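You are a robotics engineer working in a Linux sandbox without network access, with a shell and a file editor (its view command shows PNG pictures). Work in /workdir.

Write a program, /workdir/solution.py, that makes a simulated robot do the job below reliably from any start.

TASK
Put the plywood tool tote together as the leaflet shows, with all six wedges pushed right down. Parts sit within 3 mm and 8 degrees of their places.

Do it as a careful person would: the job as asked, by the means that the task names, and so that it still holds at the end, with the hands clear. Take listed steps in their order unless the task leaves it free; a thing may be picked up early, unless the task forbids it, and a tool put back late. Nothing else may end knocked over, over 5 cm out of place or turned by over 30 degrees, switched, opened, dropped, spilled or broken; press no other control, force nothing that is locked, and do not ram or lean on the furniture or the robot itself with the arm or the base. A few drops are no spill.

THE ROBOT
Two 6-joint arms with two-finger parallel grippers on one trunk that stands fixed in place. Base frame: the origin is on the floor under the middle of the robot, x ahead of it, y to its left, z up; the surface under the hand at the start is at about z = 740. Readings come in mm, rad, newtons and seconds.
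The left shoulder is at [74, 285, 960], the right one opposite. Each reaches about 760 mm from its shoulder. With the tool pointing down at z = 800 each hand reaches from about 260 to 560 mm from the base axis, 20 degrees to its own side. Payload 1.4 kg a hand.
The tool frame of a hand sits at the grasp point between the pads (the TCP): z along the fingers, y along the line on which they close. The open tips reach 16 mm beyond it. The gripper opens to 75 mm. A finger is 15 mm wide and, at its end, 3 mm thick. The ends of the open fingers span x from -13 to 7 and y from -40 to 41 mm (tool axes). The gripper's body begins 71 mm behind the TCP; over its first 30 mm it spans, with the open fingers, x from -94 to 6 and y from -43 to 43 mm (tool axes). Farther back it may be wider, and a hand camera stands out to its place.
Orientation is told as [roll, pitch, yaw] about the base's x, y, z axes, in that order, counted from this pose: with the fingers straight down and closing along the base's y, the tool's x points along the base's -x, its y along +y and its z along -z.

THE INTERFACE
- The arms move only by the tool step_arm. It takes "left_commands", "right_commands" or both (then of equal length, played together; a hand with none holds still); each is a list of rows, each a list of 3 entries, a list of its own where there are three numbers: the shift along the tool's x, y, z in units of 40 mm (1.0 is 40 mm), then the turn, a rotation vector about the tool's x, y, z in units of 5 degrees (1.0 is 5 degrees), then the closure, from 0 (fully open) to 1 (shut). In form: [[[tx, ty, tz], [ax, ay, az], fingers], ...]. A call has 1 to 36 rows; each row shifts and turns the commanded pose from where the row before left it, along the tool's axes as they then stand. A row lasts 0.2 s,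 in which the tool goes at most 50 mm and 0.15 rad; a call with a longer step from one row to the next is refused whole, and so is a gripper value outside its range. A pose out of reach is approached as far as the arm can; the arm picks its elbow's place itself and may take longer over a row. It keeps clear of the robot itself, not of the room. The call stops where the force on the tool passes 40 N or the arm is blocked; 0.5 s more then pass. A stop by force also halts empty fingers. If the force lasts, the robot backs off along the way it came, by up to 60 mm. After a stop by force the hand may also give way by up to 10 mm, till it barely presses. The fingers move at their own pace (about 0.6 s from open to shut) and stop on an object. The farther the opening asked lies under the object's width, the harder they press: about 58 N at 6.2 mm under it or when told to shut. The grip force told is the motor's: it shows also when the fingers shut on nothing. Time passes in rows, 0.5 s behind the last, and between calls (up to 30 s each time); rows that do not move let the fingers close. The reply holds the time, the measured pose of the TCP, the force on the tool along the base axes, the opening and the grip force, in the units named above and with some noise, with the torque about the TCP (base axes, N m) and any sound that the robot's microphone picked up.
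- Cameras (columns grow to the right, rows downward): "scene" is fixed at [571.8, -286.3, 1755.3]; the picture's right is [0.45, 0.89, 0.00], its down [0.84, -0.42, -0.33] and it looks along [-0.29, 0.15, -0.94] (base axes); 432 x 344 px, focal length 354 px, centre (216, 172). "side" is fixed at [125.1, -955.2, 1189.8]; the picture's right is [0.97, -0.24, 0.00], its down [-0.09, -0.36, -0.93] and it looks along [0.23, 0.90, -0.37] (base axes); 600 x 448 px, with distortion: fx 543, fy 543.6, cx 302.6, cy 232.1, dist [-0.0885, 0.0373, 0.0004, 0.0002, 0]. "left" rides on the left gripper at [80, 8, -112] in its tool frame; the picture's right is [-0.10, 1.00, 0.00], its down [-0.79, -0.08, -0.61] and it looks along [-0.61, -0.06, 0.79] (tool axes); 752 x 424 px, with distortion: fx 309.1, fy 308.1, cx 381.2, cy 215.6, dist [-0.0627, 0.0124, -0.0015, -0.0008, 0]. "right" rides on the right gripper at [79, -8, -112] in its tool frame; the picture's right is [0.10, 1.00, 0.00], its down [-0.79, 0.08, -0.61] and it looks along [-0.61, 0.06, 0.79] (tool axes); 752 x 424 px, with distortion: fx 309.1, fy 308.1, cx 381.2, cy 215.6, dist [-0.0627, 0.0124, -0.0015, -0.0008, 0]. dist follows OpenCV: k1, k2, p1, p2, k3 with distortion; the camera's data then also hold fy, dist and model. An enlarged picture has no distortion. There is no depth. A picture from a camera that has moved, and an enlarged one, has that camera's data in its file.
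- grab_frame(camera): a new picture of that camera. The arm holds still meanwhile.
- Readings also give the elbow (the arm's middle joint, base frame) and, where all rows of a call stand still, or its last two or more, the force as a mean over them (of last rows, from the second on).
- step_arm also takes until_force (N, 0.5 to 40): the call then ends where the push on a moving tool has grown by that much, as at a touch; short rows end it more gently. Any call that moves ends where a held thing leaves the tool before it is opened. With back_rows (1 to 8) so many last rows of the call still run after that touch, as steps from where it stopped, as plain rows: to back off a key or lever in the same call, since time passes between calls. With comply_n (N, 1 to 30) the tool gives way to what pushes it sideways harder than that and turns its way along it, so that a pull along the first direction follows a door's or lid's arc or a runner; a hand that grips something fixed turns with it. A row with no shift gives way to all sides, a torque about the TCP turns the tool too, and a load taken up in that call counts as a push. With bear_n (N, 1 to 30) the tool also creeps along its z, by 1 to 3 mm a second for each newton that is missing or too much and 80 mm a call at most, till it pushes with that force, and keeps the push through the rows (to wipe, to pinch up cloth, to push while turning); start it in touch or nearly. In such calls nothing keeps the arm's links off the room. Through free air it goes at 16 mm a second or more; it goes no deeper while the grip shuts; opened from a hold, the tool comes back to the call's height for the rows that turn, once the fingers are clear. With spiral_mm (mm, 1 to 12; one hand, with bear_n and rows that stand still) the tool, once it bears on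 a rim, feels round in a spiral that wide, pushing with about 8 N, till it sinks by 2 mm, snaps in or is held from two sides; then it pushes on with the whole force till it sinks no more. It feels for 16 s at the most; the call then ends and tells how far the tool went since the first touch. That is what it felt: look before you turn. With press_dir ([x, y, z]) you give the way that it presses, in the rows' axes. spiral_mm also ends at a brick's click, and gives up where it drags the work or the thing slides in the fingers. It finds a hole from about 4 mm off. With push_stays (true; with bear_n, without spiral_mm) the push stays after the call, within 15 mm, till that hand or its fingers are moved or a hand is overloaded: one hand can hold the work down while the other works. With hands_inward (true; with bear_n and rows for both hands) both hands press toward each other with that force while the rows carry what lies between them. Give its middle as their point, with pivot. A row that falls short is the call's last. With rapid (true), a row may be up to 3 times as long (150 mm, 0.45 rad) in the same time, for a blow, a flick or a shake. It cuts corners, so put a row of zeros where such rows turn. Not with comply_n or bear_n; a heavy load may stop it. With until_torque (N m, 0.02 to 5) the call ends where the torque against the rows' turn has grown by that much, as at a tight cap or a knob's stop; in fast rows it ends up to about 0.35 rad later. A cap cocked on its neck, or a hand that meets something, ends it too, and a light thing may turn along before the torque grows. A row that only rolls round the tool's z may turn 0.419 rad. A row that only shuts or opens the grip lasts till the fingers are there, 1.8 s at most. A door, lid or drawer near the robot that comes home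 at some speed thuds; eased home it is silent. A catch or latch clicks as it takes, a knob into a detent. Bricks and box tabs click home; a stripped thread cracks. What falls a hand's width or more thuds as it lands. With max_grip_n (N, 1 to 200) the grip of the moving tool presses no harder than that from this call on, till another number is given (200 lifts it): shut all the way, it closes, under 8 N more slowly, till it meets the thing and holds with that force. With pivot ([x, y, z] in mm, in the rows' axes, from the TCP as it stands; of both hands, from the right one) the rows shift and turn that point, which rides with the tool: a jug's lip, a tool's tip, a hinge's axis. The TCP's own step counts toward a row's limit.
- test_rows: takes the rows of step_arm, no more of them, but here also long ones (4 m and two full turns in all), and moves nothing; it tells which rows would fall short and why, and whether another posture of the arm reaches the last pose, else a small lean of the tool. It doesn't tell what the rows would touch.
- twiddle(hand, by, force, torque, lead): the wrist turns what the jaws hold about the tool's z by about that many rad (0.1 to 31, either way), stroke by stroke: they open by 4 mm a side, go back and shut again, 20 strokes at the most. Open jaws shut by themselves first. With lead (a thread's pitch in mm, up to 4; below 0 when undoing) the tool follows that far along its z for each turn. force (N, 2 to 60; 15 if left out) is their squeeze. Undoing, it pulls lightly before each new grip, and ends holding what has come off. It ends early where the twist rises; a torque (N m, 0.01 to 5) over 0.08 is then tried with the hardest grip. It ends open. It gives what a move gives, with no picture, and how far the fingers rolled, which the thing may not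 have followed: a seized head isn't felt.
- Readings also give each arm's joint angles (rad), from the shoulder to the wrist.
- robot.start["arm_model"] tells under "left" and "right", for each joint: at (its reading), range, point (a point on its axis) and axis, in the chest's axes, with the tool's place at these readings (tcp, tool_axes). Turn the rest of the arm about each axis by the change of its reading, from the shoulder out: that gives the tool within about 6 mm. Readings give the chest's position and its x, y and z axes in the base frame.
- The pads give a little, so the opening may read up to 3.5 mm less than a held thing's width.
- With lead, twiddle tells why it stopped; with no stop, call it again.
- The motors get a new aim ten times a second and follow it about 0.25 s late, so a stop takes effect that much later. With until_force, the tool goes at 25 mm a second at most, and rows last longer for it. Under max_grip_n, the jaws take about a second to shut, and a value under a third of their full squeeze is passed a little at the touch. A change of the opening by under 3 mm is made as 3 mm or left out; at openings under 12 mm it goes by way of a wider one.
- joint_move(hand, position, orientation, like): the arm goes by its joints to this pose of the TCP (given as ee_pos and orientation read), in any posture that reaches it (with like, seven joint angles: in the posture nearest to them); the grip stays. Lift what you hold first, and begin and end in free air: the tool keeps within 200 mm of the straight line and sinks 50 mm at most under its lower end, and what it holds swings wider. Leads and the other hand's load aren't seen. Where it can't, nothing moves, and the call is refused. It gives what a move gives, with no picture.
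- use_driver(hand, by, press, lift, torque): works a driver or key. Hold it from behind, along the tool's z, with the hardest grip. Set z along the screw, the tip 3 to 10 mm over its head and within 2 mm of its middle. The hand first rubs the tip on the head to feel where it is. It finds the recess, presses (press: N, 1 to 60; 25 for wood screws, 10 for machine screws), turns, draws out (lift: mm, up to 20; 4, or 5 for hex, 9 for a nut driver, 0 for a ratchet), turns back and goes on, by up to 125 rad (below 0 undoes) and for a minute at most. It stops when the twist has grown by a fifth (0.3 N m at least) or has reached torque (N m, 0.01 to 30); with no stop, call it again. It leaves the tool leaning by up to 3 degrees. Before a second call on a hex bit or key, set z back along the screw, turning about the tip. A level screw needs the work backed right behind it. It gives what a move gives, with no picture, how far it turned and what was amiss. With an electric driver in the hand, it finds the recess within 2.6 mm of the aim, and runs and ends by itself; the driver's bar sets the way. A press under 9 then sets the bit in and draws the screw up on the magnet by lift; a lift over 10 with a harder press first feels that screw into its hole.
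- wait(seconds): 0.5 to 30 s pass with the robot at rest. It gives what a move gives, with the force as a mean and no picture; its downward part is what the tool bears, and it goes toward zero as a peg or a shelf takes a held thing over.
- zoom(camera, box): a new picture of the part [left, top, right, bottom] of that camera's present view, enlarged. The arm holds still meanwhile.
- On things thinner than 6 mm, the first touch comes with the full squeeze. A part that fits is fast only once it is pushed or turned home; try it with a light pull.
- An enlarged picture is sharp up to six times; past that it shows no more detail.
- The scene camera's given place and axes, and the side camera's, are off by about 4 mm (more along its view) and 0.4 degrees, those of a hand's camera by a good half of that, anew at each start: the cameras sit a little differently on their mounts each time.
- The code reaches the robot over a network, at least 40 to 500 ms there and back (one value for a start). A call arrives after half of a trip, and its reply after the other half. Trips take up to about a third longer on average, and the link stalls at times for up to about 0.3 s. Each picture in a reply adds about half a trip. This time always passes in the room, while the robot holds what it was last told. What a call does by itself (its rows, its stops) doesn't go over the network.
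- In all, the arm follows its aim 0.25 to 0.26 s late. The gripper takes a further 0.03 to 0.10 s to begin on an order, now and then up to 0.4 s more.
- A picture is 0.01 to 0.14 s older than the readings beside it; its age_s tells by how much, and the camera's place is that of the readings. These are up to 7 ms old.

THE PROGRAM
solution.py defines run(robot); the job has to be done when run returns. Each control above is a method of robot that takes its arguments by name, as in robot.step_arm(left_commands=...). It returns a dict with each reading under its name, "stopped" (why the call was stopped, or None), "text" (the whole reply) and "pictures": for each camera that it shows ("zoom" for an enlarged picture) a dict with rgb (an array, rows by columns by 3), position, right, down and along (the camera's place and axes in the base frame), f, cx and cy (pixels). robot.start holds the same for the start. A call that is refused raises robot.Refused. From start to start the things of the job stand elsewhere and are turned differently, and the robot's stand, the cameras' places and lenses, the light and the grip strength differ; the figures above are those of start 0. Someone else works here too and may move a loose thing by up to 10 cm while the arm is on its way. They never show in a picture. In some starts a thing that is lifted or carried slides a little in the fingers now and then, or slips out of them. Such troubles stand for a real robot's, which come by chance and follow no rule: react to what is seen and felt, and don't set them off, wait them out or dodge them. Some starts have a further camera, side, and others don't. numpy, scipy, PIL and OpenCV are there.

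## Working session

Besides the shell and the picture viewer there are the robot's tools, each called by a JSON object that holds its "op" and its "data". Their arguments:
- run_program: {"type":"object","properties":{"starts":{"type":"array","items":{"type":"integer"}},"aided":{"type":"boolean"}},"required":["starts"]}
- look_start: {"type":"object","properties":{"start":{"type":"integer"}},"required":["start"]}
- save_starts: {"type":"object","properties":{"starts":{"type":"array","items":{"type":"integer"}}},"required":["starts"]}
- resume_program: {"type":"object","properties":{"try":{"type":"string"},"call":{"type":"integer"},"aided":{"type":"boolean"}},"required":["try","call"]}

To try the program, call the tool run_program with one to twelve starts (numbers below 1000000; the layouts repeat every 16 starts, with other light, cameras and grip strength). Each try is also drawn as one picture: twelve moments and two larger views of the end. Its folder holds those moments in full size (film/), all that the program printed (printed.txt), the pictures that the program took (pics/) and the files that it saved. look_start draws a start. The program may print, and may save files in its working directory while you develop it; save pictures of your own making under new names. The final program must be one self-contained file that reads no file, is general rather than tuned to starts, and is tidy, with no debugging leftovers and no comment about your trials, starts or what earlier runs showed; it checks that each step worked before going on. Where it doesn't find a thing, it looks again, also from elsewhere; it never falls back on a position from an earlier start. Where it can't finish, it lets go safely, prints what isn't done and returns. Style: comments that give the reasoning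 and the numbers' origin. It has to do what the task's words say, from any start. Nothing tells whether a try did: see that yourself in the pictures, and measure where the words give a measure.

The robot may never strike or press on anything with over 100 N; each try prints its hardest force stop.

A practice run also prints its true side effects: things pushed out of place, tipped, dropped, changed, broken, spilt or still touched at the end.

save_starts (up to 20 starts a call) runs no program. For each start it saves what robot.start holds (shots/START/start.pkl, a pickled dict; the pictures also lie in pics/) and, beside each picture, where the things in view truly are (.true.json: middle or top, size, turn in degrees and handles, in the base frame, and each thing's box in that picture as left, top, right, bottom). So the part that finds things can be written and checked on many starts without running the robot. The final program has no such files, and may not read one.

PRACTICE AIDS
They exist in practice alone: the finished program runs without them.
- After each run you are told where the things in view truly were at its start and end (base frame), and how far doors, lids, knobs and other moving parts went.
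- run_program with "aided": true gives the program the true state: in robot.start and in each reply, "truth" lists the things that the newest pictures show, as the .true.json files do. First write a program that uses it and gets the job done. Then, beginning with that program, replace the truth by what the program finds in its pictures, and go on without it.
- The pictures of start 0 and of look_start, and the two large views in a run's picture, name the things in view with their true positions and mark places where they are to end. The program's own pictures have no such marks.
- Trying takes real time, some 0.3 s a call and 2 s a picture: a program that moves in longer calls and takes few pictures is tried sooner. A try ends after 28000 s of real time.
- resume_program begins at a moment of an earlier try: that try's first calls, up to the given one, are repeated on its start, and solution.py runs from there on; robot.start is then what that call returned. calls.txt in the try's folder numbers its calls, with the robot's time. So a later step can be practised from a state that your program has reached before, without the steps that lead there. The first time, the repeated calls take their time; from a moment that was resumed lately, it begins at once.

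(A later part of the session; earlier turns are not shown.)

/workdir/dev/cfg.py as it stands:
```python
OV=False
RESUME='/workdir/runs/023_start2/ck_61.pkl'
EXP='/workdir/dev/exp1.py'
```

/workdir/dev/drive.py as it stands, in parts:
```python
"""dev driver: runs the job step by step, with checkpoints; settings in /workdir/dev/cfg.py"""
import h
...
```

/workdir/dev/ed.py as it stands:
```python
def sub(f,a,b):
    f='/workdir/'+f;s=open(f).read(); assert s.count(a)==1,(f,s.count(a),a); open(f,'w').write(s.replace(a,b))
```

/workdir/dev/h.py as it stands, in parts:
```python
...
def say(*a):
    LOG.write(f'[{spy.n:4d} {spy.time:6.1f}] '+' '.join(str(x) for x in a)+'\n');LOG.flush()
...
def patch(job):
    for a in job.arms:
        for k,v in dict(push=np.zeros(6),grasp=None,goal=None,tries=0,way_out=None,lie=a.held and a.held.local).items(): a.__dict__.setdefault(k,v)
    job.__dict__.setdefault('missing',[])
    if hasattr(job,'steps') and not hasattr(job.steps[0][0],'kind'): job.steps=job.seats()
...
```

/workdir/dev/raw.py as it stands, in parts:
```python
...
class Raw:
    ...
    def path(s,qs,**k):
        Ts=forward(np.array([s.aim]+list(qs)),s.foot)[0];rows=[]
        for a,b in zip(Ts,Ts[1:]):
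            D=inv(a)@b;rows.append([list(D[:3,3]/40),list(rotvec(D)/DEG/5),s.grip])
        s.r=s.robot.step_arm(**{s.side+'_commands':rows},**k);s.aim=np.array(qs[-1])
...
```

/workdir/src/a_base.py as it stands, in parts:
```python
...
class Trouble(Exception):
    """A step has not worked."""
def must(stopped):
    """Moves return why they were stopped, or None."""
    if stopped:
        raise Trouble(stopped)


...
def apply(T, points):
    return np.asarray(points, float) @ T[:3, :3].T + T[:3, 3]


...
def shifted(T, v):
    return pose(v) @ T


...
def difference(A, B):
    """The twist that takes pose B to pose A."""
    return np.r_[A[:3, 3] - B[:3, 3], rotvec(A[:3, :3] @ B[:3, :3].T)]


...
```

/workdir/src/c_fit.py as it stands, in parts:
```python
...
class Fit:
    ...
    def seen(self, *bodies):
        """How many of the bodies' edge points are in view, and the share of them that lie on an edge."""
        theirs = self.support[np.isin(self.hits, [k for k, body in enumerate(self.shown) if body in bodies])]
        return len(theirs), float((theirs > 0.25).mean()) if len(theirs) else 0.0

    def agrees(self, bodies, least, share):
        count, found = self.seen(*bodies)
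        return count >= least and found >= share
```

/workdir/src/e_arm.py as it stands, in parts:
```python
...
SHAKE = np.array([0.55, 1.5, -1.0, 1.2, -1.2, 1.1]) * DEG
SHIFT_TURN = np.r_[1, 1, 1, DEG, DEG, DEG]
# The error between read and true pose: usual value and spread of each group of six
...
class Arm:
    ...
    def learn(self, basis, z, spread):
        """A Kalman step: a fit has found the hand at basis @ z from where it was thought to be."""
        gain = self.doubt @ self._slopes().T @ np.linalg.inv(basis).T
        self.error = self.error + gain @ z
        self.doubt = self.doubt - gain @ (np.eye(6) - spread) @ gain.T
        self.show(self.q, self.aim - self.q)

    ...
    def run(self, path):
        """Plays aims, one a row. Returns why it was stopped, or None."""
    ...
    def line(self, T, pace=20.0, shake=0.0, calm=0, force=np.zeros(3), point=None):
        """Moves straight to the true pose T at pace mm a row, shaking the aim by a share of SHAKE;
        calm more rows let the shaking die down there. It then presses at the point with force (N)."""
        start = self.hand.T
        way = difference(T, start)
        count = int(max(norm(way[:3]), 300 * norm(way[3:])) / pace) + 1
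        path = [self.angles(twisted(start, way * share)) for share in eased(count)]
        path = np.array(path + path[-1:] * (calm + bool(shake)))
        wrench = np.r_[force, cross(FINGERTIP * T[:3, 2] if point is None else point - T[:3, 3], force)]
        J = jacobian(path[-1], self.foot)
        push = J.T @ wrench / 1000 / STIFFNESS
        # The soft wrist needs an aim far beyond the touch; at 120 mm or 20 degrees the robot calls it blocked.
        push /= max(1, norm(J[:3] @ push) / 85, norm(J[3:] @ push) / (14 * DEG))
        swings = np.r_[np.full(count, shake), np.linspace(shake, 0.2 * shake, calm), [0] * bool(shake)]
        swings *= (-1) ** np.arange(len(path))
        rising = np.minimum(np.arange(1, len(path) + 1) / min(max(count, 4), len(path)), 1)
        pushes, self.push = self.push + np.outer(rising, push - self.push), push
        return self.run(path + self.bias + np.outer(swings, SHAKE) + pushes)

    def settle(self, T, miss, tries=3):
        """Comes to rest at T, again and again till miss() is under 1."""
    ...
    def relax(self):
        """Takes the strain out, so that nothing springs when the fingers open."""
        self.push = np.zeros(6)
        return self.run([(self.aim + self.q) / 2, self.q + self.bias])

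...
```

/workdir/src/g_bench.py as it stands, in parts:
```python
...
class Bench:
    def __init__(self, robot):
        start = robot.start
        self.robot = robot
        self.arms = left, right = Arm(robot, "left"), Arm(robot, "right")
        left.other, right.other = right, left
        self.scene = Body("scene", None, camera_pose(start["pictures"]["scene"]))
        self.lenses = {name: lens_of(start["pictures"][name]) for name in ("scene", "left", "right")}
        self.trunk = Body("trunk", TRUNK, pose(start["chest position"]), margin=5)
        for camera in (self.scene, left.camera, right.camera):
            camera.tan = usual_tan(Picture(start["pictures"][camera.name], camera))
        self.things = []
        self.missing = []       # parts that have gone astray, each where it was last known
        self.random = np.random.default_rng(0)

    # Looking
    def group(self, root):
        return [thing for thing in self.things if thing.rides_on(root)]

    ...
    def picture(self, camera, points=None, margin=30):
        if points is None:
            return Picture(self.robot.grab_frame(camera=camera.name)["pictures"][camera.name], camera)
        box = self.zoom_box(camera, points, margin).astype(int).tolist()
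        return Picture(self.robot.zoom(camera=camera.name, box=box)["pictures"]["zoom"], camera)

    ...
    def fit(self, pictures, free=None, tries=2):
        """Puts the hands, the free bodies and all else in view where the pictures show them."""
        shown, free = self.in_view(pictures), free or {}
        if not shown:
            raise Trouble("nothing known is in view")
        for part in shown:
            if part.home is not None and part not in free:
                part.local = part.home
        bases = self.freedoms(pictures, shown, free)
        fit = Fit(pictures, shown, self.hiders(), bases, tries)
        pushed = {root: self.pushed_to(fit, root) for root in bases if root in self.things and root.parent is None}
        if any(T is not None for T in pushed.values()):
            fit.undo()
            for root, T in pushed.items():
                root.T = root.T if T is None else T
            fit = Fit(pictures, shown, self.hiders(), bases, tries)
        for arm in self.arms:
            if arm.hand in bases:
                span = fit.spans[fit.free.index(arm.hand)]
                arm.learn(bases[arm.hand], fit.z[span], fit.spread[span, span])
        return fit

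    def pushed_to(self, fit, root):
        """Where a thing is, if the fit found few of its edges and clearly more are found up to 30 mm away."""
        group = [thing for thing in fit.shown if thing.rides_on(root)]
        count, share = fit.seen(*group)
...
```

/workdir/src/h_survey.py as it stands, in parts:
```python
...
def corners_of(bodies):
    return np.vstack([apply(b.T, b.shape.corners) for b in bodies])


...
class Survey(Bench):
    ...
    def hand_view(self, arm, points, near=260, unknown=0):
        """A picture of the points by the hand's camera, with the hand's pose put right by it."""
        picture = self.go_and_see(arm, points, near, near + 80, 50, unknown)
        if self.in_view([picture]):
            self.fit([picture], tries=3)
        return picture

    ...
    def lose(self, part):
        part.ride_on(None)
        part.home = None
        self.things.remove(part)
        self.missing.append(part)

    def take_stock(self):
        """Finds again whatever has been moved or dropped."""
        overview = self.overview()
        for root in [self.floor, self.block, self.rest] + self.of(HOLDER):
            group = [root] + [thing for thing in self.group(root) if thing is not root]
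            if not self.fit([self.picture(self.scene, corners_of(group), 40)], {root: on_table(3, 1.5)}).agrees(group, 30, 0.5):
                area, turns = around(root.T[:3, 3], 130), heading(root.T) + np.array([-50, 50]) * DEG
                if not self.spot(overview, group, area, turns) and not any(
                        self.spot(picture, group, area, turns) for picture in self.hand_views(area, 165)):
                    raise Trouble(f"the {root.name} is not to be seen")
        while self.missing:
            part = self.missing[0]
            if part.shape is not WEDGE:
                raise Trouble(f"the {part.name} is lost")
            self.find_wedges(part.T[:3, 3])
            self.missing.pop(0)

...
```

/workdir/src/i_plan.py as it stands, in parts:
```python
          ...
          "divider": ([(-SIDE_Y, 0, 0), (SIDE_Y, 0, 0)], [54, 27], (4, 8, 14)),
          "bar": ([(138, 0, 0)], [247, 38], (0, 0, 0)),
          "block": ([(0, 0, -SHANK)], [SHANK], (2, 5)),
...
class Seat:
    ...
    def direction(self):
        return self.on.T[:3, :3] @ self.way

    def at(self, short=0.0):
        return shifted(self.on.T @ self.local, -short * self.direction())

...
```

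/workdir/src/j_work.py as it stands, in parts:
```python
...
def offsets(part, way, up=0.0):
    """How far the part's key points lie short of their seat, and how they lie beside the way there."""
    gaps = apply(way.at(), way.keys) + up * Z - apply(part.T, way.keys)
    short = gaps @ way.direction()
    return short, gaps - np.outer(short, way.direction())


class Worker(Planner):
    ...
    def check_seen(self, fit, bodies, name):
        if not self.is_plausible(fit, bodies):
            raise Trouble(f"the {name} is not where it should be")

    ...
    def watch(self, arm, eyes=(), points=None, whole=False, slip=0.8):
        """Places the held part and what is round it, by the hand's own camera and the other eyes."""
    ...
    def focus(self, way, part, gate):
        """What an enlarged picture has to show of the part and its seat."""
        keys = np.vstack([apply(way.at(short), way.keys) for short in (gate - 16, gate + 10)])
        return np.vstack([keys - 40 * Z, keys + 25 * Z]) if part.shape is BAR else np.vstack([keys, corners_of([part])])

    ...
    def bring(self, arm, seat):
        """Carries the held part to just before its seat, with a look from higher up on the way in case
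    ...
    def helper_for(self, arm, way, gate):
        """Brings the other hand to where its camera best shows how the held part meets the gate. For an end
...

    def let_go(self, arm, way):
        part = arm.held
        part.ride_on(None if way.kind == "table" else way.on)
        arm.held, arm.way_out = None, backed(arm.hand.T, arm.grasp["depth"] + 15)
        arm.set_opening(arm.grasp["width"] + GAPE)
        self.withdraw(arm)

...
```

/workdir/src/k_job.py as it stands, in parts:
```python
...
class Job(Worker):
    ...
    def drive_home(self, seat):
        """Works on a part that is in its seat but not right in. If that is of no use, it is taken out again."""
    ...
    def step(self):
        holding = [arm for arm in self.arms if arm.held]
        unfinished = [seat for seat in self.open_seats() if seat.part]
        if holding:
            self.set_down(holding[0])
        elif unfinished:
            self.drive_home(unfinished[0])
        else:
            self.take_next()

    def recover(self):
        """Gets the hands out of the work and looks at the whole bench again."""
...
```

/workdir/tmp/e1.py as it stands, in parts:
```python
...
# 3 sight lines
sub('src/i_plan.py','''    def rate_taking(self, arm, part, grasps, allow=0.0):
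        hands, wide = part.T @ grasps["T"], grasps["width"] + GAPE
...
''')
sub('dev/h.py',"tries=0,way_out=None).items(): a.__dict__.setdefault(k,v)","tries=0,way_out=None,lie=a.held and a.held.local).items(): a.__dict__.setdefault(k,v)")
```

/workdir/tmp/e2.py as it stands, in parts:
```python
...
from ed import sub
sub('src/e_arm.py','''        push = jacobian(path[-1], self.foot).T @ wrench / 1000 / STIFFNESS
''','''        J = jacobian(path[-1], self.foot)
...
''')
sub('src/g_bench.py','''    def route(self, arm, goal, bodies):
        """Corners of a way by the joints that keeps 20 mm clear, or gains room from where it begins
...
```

```bash
cd /workdir; grep RES $(ls -d runs/025*)/log.txt | cut -c15- | sort -s -k2,3 | sed 's/  */ /g'
```

```text
RES 1.2 0 [-0.1 0.9 0.7] [-2.9 4. 6.8] [-0.06 0. -0.16 0.09 0.07 -0.06] [-0.01 -0.68 -0.53 0.22 0.1 -0.07]
RES 1.2 0 [0.4 0.1 0.5] [-1.7 4.7 6.9] [-0.02 -0.11 0.04 0.05 -0.05 -0.01] [-0.08 -0.72 -0.5 0.22 -0.05 -0.12]
RES 1.2 0 [ 0.8 -0.2 -0.3] [-0.9 3.2 4.9] [-0.05 0.11 -0.12 0.25 0. -0.14] [-0.14 -0.47 -0.42 0.29 0.08 -0.09]
RES 1.2 0 [ 0.4 0.1 -0.1] [-2.2 3.2 5.7] [-0.06 0.06 -0.08 0.12 0.05 -0.15] [-0. -0.46 -0.63 0.43 0.05 -0.15]
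RES 1.2 1.0 [ 0.3 0.5 -0.4] [-1.4 5.3 2.3] [-0.1 0.09 -0.04 -0.04 0.12 -0.06] [-0.1 0.14 -0.7 -0.11 -0.2 0.23]
RES 1.2 1.0 [-0.6 2.2 0.6] [-3.3 2.2 3.2] [-0.09 0.16 -0.37 0.03 0.01 -0.09] [ 0.05 -0.25 -0.31 -0.09 0.25 -0.08]
RES 1.2 1.0 [-0.2 -0. -0.1] [-0.9 1.5 3.3] [-0.03 0.02 0. -0.03 0.13 -0.04] [-0.03 -0.12 -0.62 0.56 0. 0.28]
RES 1.2 1.0 [-0.4 0.7 0.3] [-3.1 3.3 3.2] [-0.01 0.04 -0.12 0.03 0.02 -0.17] [-0.01 -0.25 -0.3 -0.24 0.24 -0.12]
RES 1.2 1.3 [-0.3 1. 0.5] [-0.6 2.6 1.8] [-0.07 -0.05 -0.01 -0.13 0.13 -0.07] [-0.21 -0.41 0.29 -0.56 0.38 -0.32]
RES 1.2 1.3 [ 0.3 -0.8 0.2] [-2.6 2. 4.5] [-0.01 -0.01 -0.03 0.21 0.08 -0.06] [ 0.06 -0.69 0.03 -0.2 0.12 -0.13]
RES 1.2 1.3 [0.1 0.6 0.5] [-1.7 2.3 1.8] [-0.1 -0.08 0.01 -0.03 0.13 -0.11] [-0.05 -0.15 -0.14 -0.16 0.2 -0.43]
RES 1.2 1.3 [ 0.6 -0.1 -0.6] [ 0.1 -0.9 1.1] [-0.04 0.18 -0.14 0.16 -0.03 0.05] [ 0.07 -0.06 -0.19 0.43 -0.05 0.16]
RES 1.2 1.6 [ 0.7 0.1 -0.5] [-0.1 0.1 0.1] [-0.07 0.04 0.06 -0.04 0.02 -0.03] [ 0.08 0.12 -0.22 0.12 -0.24 0.49]
RES 1.2 1.6 [-2.7 0.8 0.1] [-1.3 0.9 3.4] [ 0.38 0.13 -0.2 -0.26 -0.24 0.21] [-0.04 -0.69 0.3 -0.23 0.29 -0.36]
RES 1.2 1.6 [-0.1 0.7 0.8] [-2.4 3.7 4.5] [-0.09 0.05 -0.25 0.21 0.13 -0.05] [-0.15 -0.53 -0.16 -0.2 0.39 -0.37]
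RES 1.2 1.6 [-0.9 0.9 1.1] [-2.7 1.8 2.5] [ 0.06 -0.12 -0.08 -0.08 -0.04 0.11] [ 0.07 -0.37 0.04 -0.36 0.19 -0.19]
RES J [[-5.5, 1.6, 3.9, 2.8, -3.2, -0.0], [-3.8, -2.5, -6.1, -4.3, -2.1, -0.9], [0.0, 6.3, 4.5, 0.6, -0.3, 0.0]]
RES q [ 33. 24. 108. 36. 15. -56.] dq [ 0.01 0.61 0.64 -1.25 -0. 0.01]
```

```bash
cd /workdir; cat > tmp/e3.py <<'E'
import sys;sys.path.insert(0,'/workdir/dev')
from ed import sub
sub('src/e_arm.py','''        return self.run(path + self.bias + np.outer(swings, SHAKE) + pushes)
''','''        lead = np.outer(np.arange(len(path)) < count, LEAD * np.tanh((path[-1] - self.q) / (0.4 * DEG)))
        return self.run(path + self.bias + np.outer(swings, SHAKE) + lead + pushes)
''')
sub('src/e_arm.py','''SHIFT_TURN = np''','''LEAD = np.array([0.1, 0.2, 0.3, 0.1, 0.1, 0.1]) * DEG       # what a shaken joint still trails by as it goes
SHIFT_TURN = np''')
E
python3 tmp/e3.py; cd dev; cat > exp1.py <<'E'
arm=[a for a in job.arms if a.held][0];part=arm.held
way=job.bring(arm,arm.goal);gate=21
def hand(short,aside=0*Z): return shifted(way.at(short),aside)@inv(part.local)
def miss(): return norm(offsets(part,way)[1],axis=1).max()/1.3
def now():
    s,b=offsets(part,way);return np.r_[(b@way.on.T[:3,:3])[0,:2],s[0]].round(1)
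def look(): job.watch(arm,[],job.focus(way,part,gate))
V=[(1.5,1.3,9),(3,1.0,12)]
for rep in range(8):
    for pace,shake,deep in V:
        for _ in range(3):
            arm.settle(hand(gate+6),miss);look()
            if miss()<1: break
        out=[now()];aside=0*Z
        arm.line(hand(gate-deep),pace,shake,2)
        for k in range(3):
            out.append(now())
            if out[-1][2]<gate-3 or k==2: break
            look();aside=aside+offsets(part,way)[1].mean(0)*1.2
            arm.line(hand(gate-deep+3,aside),2,1.2,2)
        say('RES',pace,shake,*out,'IN' if out[-1][2]<gate-3 else 'miss')
        arm.line(hand(gate+8),4,.8)
E
```

```text
(no output)
```

{"op": "resume_program", "data": {"try": "023_start2", "call": 61}}

```text
start 2: the program ran to its end; ended at 289 s after 92 calls; force stops 0; side effects: tote wedge4 is still touched; picture: runs/026_start2/film.png
truly, at the start (base frame, mm): tote floor middle [516.0, 42.0, 758.0], turned -99.0 degrees; handle bar middle [644.0, 66.0, 767.0], turned -91.0 degrees; tote end middle [517.0, 422.0, 824.0], turned 1.0 degrees; tote side middle [518.0, 367.0, 776.0], turned 1.0 degrees; tote divider middle [520.0, 312.0, 776.0], turned 1.0 degrees; tote end middle [514.0, -370.0, 824.0], turned -1.0 degrees; tote side middle [515.0, -315.0, 776.0], turned -1.0 degrees; tote divider middle [515.0, -260.0, 776.0], turned -1.0 degrees; wedge middle [370.0, 145.0, 770.0], turned -90.0 degrees; wedge middle [336.0, 127.0, 763.0], turned 123.0 degrees; wedge middle [370.0, 53.0, 770.0], turned -90.0 degrees; wedge middle [370.0, 7.0, 770.0], turned -90.0 degrees; wedge middle [404.0, -19.0, 763.0], turned -177.0 degrees; wedge middle [403.0, -108.0, 763.0], turned -58.0 degrees; wedge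 block middle [370.0, 30.0, 754.0], turned -90.0 degrees; left panel holder middle [518.0, 367.0, 752.0], turned -89.0 degrees
truly, at the end (base frame, mm): tote floor middle [516.0, 42.0, 758.0], turned -99.0 degrees; handle bar middle [644.0, 66.0, 767.0], turned -91.0 degrees; tote end middle [517.0, 422.0, 824.0], turned 1.0 degrees; tote side middle [518.0, 367.0, 776.0], turned 1.0 degrees; tote divider middle [520.0, 312.0, 776.0], turned 1.0 degrees; tote end middle [514.0, -370.0, 824.0], turned -1.0 degrees; tote side middle [515.0, -315.0, 776.0], turned -1.0 degrees; tote divider middle [515.0, -260.0, 776.0], turned -1.0 degrees; wedge middle [367.0, 147.0, 770.0], turned -92.0 degrees; wedge middle [365.0, 102.0, 770.0], turned 87.0 degrees; wedge middle [364.0, 56.0, 770.0], turned -92.0 degrees; wedge middle [362.0, 10.0, 770.0], turned -92.0 degrees; wedge middle [358.0, -82.0, 795.0], turned -92.0 degrees; wedge middle [403.0, -108.0, 763.0], turned -58.0 degrees; wedge block middle [363.0, 33.0, 754.0], turned -92.0 degrees; right panel holder middle [515.0, -315.0, 752.0], turned -91.0 degrees
```

```bash
cd /workdir; grep RES $(ls -d runs/026*)/log.txt | cut -c15- | sort -s -k2,3 | sed 's/  */ /g'
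```

```text
RES 1.5 1.3 [ 0.6 -0.5 26.5] [ 2.3 -1.1 10.4] IN
RES 1.5 1.3 [-0.1 0.5 26.7] [ 0.8 -0.6 11.1] IN
RES 1.5 1.3 [ 0.5 0.7 27. ] [ 2.4 -1.5 10.7] IN
RES 1.5 1.3 [ 0.8 -0.2 26.4] [ 3.1 0.2 10.5] IN
RES 1.5 1.3 [ 1. -0.7 26.8] [ 1.3 -1. 9.7] IN
RES 1.5 1.3 [ 0.3 0.2 26.4] [ 3.2 -2. 11.4] IN
RES 1.5 1.3 [ 0.1 -0.4 27.4] [-0.6 -1.1 12.6] IN
RES 1.5 1.3 [ 1. 0.4 26.2] [ 0.9 1. 11.8] IN
RES 3 1.0 [-0.6 0.1 26.7] [ 2.6 -0.9 8.3] IN
RES 3 1.0 [ 0.8 -0.3 26.7] [ 2. -0.1 7.9] IN
RES 3 1.0 [ 0.4 1.2 27.3] [ 1.2 0.7 10.1] IN
RES 3 1.0 [-0.8 -0.3 27.2] [-0.6 1.8 10.8] IN
RES 3 1.0 [ 0.6 0.4 26.6] [ 2.1 -0.8 8.4] IN
RES 3 1.0 [-0.2 0.6 28. ] [ 0.6 -1.6 10.4] IN
RES 3 1.0 [ 0.2 -0. 26.5] [ 2. -2. 8.6] IN
RES 3 1.0 [ 0.5 0.6 25.7] [0.7 0.2 9.1] IN
```

```bash
cd /workdir; ls -la --time-style=full-iso runs/023_start5/ck_19.pkl runs/023_start5/calls.pkl | cut -c30-; grep CHECKP runs/023_start5/log.txt | tail -1; cat > tmp/e4.py <<'E'
import sys;sys.path.insert(0,'/workdir/dev')
from ed import sub
s=open('/workdir/src/j_work.py').read()
a=s.index('        def miss():\n            beside = offsets(part, way, up)');b=s.index('    def let_go')
s=s[:a]+'''        def miss():
            beside = offsets(part, way, up)[1] * (1, 1, 0.3 if up else 1)
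            return norm(beside, axis=1).max() / (1.6 if part.shape in (BAR, END) else 1.2)

        def look(gate, whole=False):
            fit = self.watch(arm, eyes, self.focus(way, part, gate), whole)
            self.check_seen(fit, self.group(way.on), way.on.name)
            short, beside = offsets(part, way)
            say("   at", short.round(1), (beside @ way.on.T[:3, :3]).round(1).tolist(),
                (difference(part.T, way.at())[3:] @ way.on.T[:3, :3] / DEG).round(1), "bias", (arm.bias / DEG).round(1))
            return short.max()

        def push(short, newtons, aside=0.0 * Z, pace=4):
            point = apply(way.at(short), way.keys).mean(0)
            must(arm.line(hand(short, aside), pace, 1.0, 3, newtons * way.direction() - 3 * Z * bool(up), point))

        def passes(gate):
            for _ in range(3):
                must(arm.settle(hand(gate + 6, up * Z), miss))
                look(gate)
                if miss() < 1:
                    break
            if up:
                must(arm.line(hand(gate + 7, -1.5 * Z), 3, 0.8, 2))
                push(gate + 7, 0)
            aside = np.zeros(3)
            for _ in range(2):
                push(max(gate - 14, way.left), 4 if up else 0, aside, 4 if up else 3)
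                if look(gate) < max(gate - 6, way.left + 2.5):
                    return True
                # It has met the rim; sliding on it toward the opening often lets it drop in.
                aside = np.clip(1.2 * offsets(part, way)[1].mean(0), -6, 6)
            return False

        arm.busy = True
        gates = [gate for gate in way.gates if way.left + 3 < gate < offsets(part, way)[0].max() + 6]
        eyes = self.helper_for(arm, way, (gates + [0])[0])
        look((gates + [0])[0], True)
        for gate in gates:
            if way.kind == "bar" and gate != gates[0]:
                must(arm.line(hand(gate + 20), 10, 0.8))
                eyes = self.helper_for(arm, way, gate)
                look(gate)
            if not any(passes(gate) for _ in range(4)):
                raise Trouble(f"the {part.name} doesn't go in")
        beyond = 0.0
        for newtons in [] if way.left else way.pushes:
            push(-beyond, newtons)
            short = look(0)
            if (-1.0 if part.shape is BAR else -np.inf) < short < 1.0:
                break
            beyond += short * (part.shape is BAR)       # it has no stop, and friction holds it back
        arm.relax()
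        return eyes

'''+s[b:]
open('/workdir/src/j_work.py','w').write(s)
sub('src/i_plan.py','"bar": ([(138, 0, 0)], [247, 38], (0, 0, 0)),','"bar": ([(138, 0, 0)], [247, 38], (0, 0, 0, 0, 0)),')
sub('src/g_bench.py','''                arm.learn(bases[arm.hand], fit.z[span], fit.spread[span, span])
        return fit
''','''                arm.learn(bases[arm.hand], fit.z[span], fit.spread[span, span])
        if fit.agrees(shown, 100, 0.65):        # a fit that is good as a whole also shows what has gone from its place
            self.doubted |= {t for t in shown if fit.seen(t)[0] >= 25 and fit.seen(t)[1] < 0.35}
            self.doubted -= {t for t in shown if fit.agrees([t], 25, 0.6)}
        return fit
''')
sub('src/g_bench.py','''        self.missing = []       # parts that have gone astray, each where it was last known
''','''        self.missing = []       # parts that have gone astray, each where it was last known
        self.doubted = set()    # things that a picture has not shown in their place
''')
sub('src/h_survey.py','''        while self.missing:
''','''        for part in [thing for thing in self.things if thing in self.doubted]:
            if not self.is_there(part):
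                self.lose(part)
        self.doubted = set()
        while self.missing:
''')
sub('src/h_survey.py','''    def take_stock(self):''','''    def is_there(self, part):
        """Whether a close picture from above, or else from a hand, shows the part where it is thought to be."""
        points = corners_of([part])
        for arm in [None] + sorted(self.arms, key=lambda a: -a.sign * part.T[1, 3]):
            if arm and not arm.held:
                self.hand_view(arm, apply(part.T, part.shape.outline), 200)
            count, share = self.fit([self.picture(arm.camera if arm else self.scene, points, 60)]).seen(part)
            if count >= 25 and not 0.4 < share < 0.6:
                return share > 0.5
        return True

    def take_stock(self):''')
sub('src/k_job.py','''        elif unfinished:
            self.drive_home(unfinished[0])
''','''        elif unfinished:
            self.drive_home(unfinished[0])
        elif self.doubted:
            say("DOUBTED", [(t.name, t.T[:3, 3].round()) for t in self.doubted])
            self.take_stock()
''')
sub('dev/h.py',"    job.__dict__.setdefault('missing',[])","    job.__dict__.setdefault('missing',[]);job.__dict__.setdefault('doubted',set())")
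E
python3 tmp/e4.py; printf "OV='keep'\nTROUBLES=3\n" > dev/cfg.py; cd dev; python3 -c "import h"; cd ..; du -sh runs; df -h . | tail -1; cat runs/023_start5/log.txt | grep -o "\b[a-z]\{3\}[0-9]\{2,3\}/[0-3]\?[0-9]\b" | sort | uniq -c | sort -rn | head -30 | tr '\n' ' '
```

```text
92 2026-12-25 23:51:39.258907846 +0000 runs/023_start5/calls.pkl
73 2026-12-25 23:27:10.872421832 +0000 runs/023_start5/ck_19.pkl
[ 695  994.4] CHECKPOINT 695 cpu 169
1.9G	runs
/dev/vda        252G  3.4G   78G   5% /
      1 wed21/24       1 wed20/30       1 res65/32       1 end12/25       1 div10/0 
```

```bash
cd /workdir; ls; wc -l src/*.py dev/drive.py; cat dev/cfg.py; cat dev/drive.py; cat solution.py; ls runs | tail -12
```

```text
dev
lg
mont.py
pics
runs
shots
sl
solution.py
src
start0
tmp
tr.py
unlog.py
    94 src/a_base.py
   160 src/b_shapes.py
   256 src/c_fit.py
    65 src/d_kin.py
   307 src/e_arm.py
   148 src/f_find.py
   252 src/g_bench.py
   231 src/h_survey.py
   286 src/i_plan.py
   363 src/j_work.py
    78 src/k_job.py
    28 dev/drive.py
  2268 total
OV='keep'
TROUBLES=3
"""dev driver: runs the job step by step, with checkpoints; settings in /workdir/dev/cfg.py"""
import h
from h import *
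def run(robot):
    cfg={};exec(open('/workdir/dev/cfg.py').read(),cfg)
    h.OV=cfg.get('OV',True)
    h.VERBOSE=cfg.get('VERBOSE',False)
    robot=begin(robot)
    def main():
        if cfg.get('RESUME'):
            job=load(cfg['RESUME']);attach(job,robot);patch(job);robot.n=int(cfg['RESUME'].split('_')[-1][:-4])
        else:
            job=Job(robot);job.survey();job.steps=job.seats()
        if cfg.get('EXP'): exec(open(cfg['EXP']).read(),{**vars(h),'job':job,'robot':robot});return
        n=troubles=0;upset=getattr(job,'upset',False)
        while job.open_seats() and n<cfg.get('STEPS',99):
            job.upset=upset;keep(f'ck_{robot.n}',job);say('CHECKPOINT',robot.n,'cpu',round(time.process_time()))
            try:
                if upset: job.recover();upset=False
                else: job.step();n+=1
            except Trouble as t:
                say('TROUBLE',t);print('TROUBLE',robot.n,t);troubles+=1;upset=True
                if troubles>cfg.get('TROUBLES',3): break
        job.upset=upset;keep(f'ck_{robot.n}',job);say('CHECKPOINT',robot.n,'cpu',round(time.process_time()))
        print('open:',[s.kind for s in job.open_seats()])
        if not job.open_seats():
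            for a in job.arms: job.park(a,105)
    guarded(main)
import os
os.environ['OPENBLAS_NUM_THREADS']=os.environ['OMP_NUM_THREADS']='1'
import sys; sys.path.insert(0,'/workdir/dev')
import drive
def run(robot): drive.run(robot)
021_start9
022_start2
022_start3
022_start5
022_start7
023_start2
023_start3
023_start5
023_start7
024_start2
025_start2
026_start2
```

```bash
cd /workdir; cat src/a_base.py src/b_shapes.py
```

```text
import itertools

import cv2
import numpy as np
from scipy.spatial import ConvexHull
from scipy.spatial.transform import Rotation

# ---------------------------------------------------------------------------
# Poses (4 x 4 matrices; mm and rad unless a name says degrees)
# ---------------------------------------------------------------------------

X, Y, Z = np.eye(3)
DEG = np.pi / 180
TOOL_DOWN = np.diag([-1.0, 1.0, -1.0])      # tool axes at orientation [0, 0, 0]
HALF_TURN = np.diag([-1.0, -1.0, 1.0, 1.0])     # about z; it leaves every part as it is
norm = np.linalg.norm


class Trouble(Exception):
    """A step has not worked."""


def must(stopped):
    """Moves return why they were stopped, or None."""
    if stopped:
        raise Trouble(stopped)


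def unit(v):
    return np.asarray(v, float) / max(norm(v), 1e-12)


def cross(a, b):
    """np.cross for the last axis, without its overhead."""
    return a[..., [1, 2, 0]] * b[..., [2, 0, 1]] - a[..., [2, 0, 1]] * b[..., [1, 2, 0]]


def rot(vector):
    return cv2.Rodrigues(np.asarray(vector, float))[0]


def rotvec(R):
    return Rotation.from_matrix(R[:3, :3]).as_rotvec()


def pose(p=(0, 0, 0), R=None):
    T = np.eye(4)
    T[:3, 3] = p
    if R is not None:
        T[:3, :3] = R
    return T


def flat_pose(x, y, z, yaw):
    return pose((x, y, z), rot(Z * yaw))


def inv(T):
    return pose(-T[:3, :3].T @ T[:3, 3], T[:3, :3].T)


def apply(T, points):
    return np.asarray(points, float) @ T[:3, :3].T + T[:3, 3]


def carried(T, points):
    """Points (n, m, 3) or (m, 3), taken along by each of the poses T (n, 4, 4)."""
    return points @ T[:, :3, :3].transpose(0, 2, 1) + T[:, None, :3, 3]


def shifted(T, v):
    return pose(v) @ T


def twisted(T, twist, pivot=None):
    """T shifted by twist[:3] and turned by twist[3:] about pivot (base axes)."""
    pivot = T[:3, 3] if pivot is None else pivot
    R = rot(twist[3:])
    return pose(R @ (T[:3, 3] - pivot) + pivot + twist[:3], R @ T[:3, :3])


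def difference(A, B):
    """The twist that takes pose B to pose A."""
    return np.r_[A[:3, 3] - B[:3, 3], rotvec(A[:3, :3] @ B[:3, :3].T)]


def heading(T):
    return np.arctan2(T[1, 0], T[0, 0])


def angle_between(a, b):
    return np.arccos(np.clip(unit(a) @ unit(b), -1, 1))


# ---------------------------------------------------------------------------
# Solid models. Sizes were measured in enlarged pictures of the parts.
# ---------------------------------------------------------------------------

def box(x0, x1, y0, y1, z0, z1):
    return np.array(list(itertools.product((x0, x1), (y0, y1), (z0, z1))), float)


def slab(outline, thickness=9.0):
    """A convex outline in x and z, cut from the 9 mm ply."""
    return np.array([(x, s * thickness / 2, z) for x, z in outline for s in (-1, 1)], float)


def strip(x0, x1, z0, z1):
    return box(x0, x1, -4.5, 4.5, z0, z1)


def mirrored(solids):
    """The solids and their mirror images across x = 0."""
    return solids + [s * (-1, 1, 1) for s in solids]


class Shape:
    """A union of convex solids, with points spread along its outer edges. The first solid's edges may be rounded."""

    def __init__(self, solids, step=None, rounding=0.0):
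        self.solids = solids
        faces = [self._planes(s) for s in solids]
        most = max(len(f) for f in faces)
        self.planes = np.array([np.vstack([f] + [f[:1]] * (most - len(f))) for f in faces])
        self.corners = np.vstack(solids)
        self.low, self.high = self.corners.min(0), self.corners.max(0)
        self.middle = (self.low + self.high) / 2
        self.radius = norm(self.corners - self.middle, axis=1).max()
        self.edge = np.zeros((0, 14))
        if step:
            self.edge = np.vstack([self._edge_points(s, f, step, rounding * (s is solids[0])) for s, f in zip(solids, faces)])
        self.outline = self.edge[np.unique((self.edge[:, :3] / 9).round(), axis=0, return_index=True)[1], :3]

    @staticmethod
    def _planes(solid):
        planes = ConvexHull(solid).equations
        return planes[np.unique(planes.round(4) + 0.0, axis=0, return_index=True)[1]]

    def _edge_points(self, solid, planes, step, rounding):
        """Rows of point, direction, the two faces' normals, length and rounding. Seams,
        where a face is covered by a neighbouring solid, are left out."""
        on = np.abs(solid @ planes[:, :3].T + planes[:, 3]) < 1e-3
        rows = [np.zeros((0, 14))]
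        for i, j in itertools.combinations(range(len(planes)), 2):
            ends = solid[on[:, i] & on[:, j]]
            if len(ends) < 2:
                continue
            n1, n2 = planes[i, :3], planes[j, :3]
            along = unit(cross(n1, n2))
            a, b = ends[(ends @ along).argmin()], ends[(ends @ along).argmax()]
            if norm(b - a) < 3:
                continue
            count = max(1, round(norm(b - a) / step), 4 * (step < 4))       # the wedge's short edges matter most
            points = a + np.outer((np.arange(count) + 0.5) / count, b - a)
            bare = np.ones(count, bool)
            for n, other in ((n1, n2), (n2, n1)):
                bare &= self.distance(points + 0.1 * n - 0.3 * unit(other - n * (n @ other))) > 0
            rest = np.r_[along, n1, n2, norm(b - a) / count, rounding]
            rows.append(np.hstack([points[bare], np.tile(rest, (bare.sum(), 1))]))
        return np.vstack(rows)

    def _heights(self, points):
        """Height of each point over each face: faces, solids, points."""
        planes = self.planes.transpose(1, 0, 2)
        return planes[..., :3] @ points.T + planes[..., 3:]

    def distance(self, points):
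        """Distance to the shape, negative inside; too small by a little near corners."""
        return self._heights(points).max(0).min(0)

    def hides(self, eye, points, margin):
        """Which points the shape, grown by margin, hides from the eye; a camera's own housing hides none."""
        a = self._heights(eye[None]) - margin
        if a.max(0).min() < 0:
            return np.zeros(len(points), bool)
        b = self._heights(points) - margin
        crossing = a / np.where(np.abs(a - b) < 1e-9, 1e-9, a - b)
        enter = np.where(a > 0, np.where(b > 0, 2.0, crossing), 0.0).max(0)
        leave = np.where((a <= 0) & (b > 0), crossing, 1.0).min(0)
        return (enter < leave).any(0)


def pierced_tongue(y, half_width, z0, z1):
    """The last 38 mm of a tenon or of the bar: a 12.6 x 9 mm wedge hole and a
    tip with a 2 mm lead."""
    y0, y1 = y - half_width, y + half_width
    tip = np.vstack([box(122.3, 135, y0, y1, z0, z1), box(138, 138, y0 + 2, y1 - 2, z0 + 2, z1 - 2)])
    return [box(100, 109.7, y0, y1, z0, z1), box(109.7, 122.3, y0, y - 4.5, z0, z1),
            box(109.7, 122.3, y + 4.5, y1, z0, z1), tip]


TABLE = 740.0
HOLE_X = 116.0          # wedge holes, from the middle of the floor or the bar
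END_X = 104.5           # middle of an end panel when it is home
TENON_Y = 30.0
SIDE_Y = 55.5
DIVIDER_X = 33.3
DECK_Z = 36.0           # top of the floor and its tenons over the table
WINDOW_Z = 126.0        # middle of the ends' windows
SHANK, HEAD = 21.0, 26.0

# The floor's frame lies on the table under its middle, x along it.
FLOOR = Shape([box(-100, 100, -60, 60, 24, 36)] + mirrored(
    [box(62, 82, -57, 57, 0, 24)] + pierced_tongue(TENON_Y, 13, 24, 36) + pierced_tongue(-TENON_Y, 13, 24, 36)), 6, 1.2)
# A panel's frame lies at the middle of its lower edge, x along that edge.
END = Shape([strip(-80, 80, 0, 23.2), strip(-16.2, 16.2, 23.2, 36.8), strip(-80, 80, 36.8, 63),
             strip(-50.5, 50.5, 63, 90), slab([(-44, 90), (44, 90), (34.3, 117.2), (-34.3, 117.2)]),
             slab([(-28, 134.8), (28, 134.8), (24, 146), (18, 150), (-18, 150), (-24, 146)])] + mirrored(
    [strip(43.8, 80, 23.2, 36.8), strip(60.5, 80, 63, 90),
     slab([(10.8, 117.2), (34.3, 117.2), (28, 134.8), (10.8, 134.8)])]), 6)
SIDE = Shape([strip(-99.5, 99.5, 0, 27), strip(-28.3, 28.3, 27, 54)] + mirrored(
    [strip(109.5, 121, 0, 27), strip(38.3, 121, 27, 54)]), 6)
DIVIDER = Shape([strip(-50.5, 50.5, 0, 27), strip(-72, 72, 27, 54)] + mirrored([strip(60.5, 72, 0, 27)]), 6)
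BAR = Shape([box(-100, 100, -10, 10, -8, 8)] + mirrored(pierced_tongue(0, 10, -8, 8)), 6, 1.2)
# A wedge's frame lies under its head, x across the head's 12 mm.
WEDGE = Shape([box(-6, 6, -8, 8, 0, HEAD), box(-6, 6, -4.2, 4.2, -8.5, 0),
               np.vstack([box(-6, 6, -4.2, 4.2, -8.5, -8.5), box(-4, 4, -3, 3, -SHANK, -SHANK)])], 3, 1.1)
BLOCK_HOLES = 46.0 * np.arange(6) - 115
BLOCK = Shape([box(-138, 138, -20, -5, 0, 28), box(-138, 138, 5, 20, 0, 28)] +
              [box(max(x - 39, -138), x - 7, -5, 5, 0, 28) for x in BLOCK_HOLES] + [box(122, 138, -5, 5, 0, 28)], 7)
# A holder's x runs along its panels, which stand 55 mm apart on its 9 mm base.
HOLDER = Shape([box(-135, 135, -85, 85, 0, 9)] + mirrored(
    [box(24, 36, a, b, 9, 25) for a, b in ((-83, -60), (-50, -5), (5, 50), (60, 83))]), 8)
REST = Shape([box(-90, 90, -20, 20, 0, 9)] + mirrored([box(64, 76, -20, 20, 9, 19)]), 8)
# The leaflet's board leans back toward +x from its lower edge.
LEAFLET = Shape([np.array([(x + back, y, z) for x, z in ((0, 2), (148, 271)) for y in (-210, 210) for back in (0, 3)])], 12)


class Body:
    """A shape at a pose, which may ride on another body."""

    def __init__(self, name, shape=None, T=None, parent=None, margin=-0.3):
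        self.name, self.shape, self.parent, self.margin = name, shape, parent, margin
        self.local = np.eye(4) if T is None else T
        self.slack = 1.5        # mm by which its place on the table may be off
        self.home = None        # for a part of the tote, where it belongs on its parent

    @property
    def T(self):
        return self.local if self.parent is None else self.parent.T @ self.local

    @T.setter
    def T(self, T):
        self.local = T if self.parent is None else inv(self.parent.T) @ T

    def ride_on(self, parent):
        T = self.T
        self.parent = parent
        self.T = T

    def rides_on(self, other):
        return self is other or (self.parent is not None and self.parent.rides_on(other))
```

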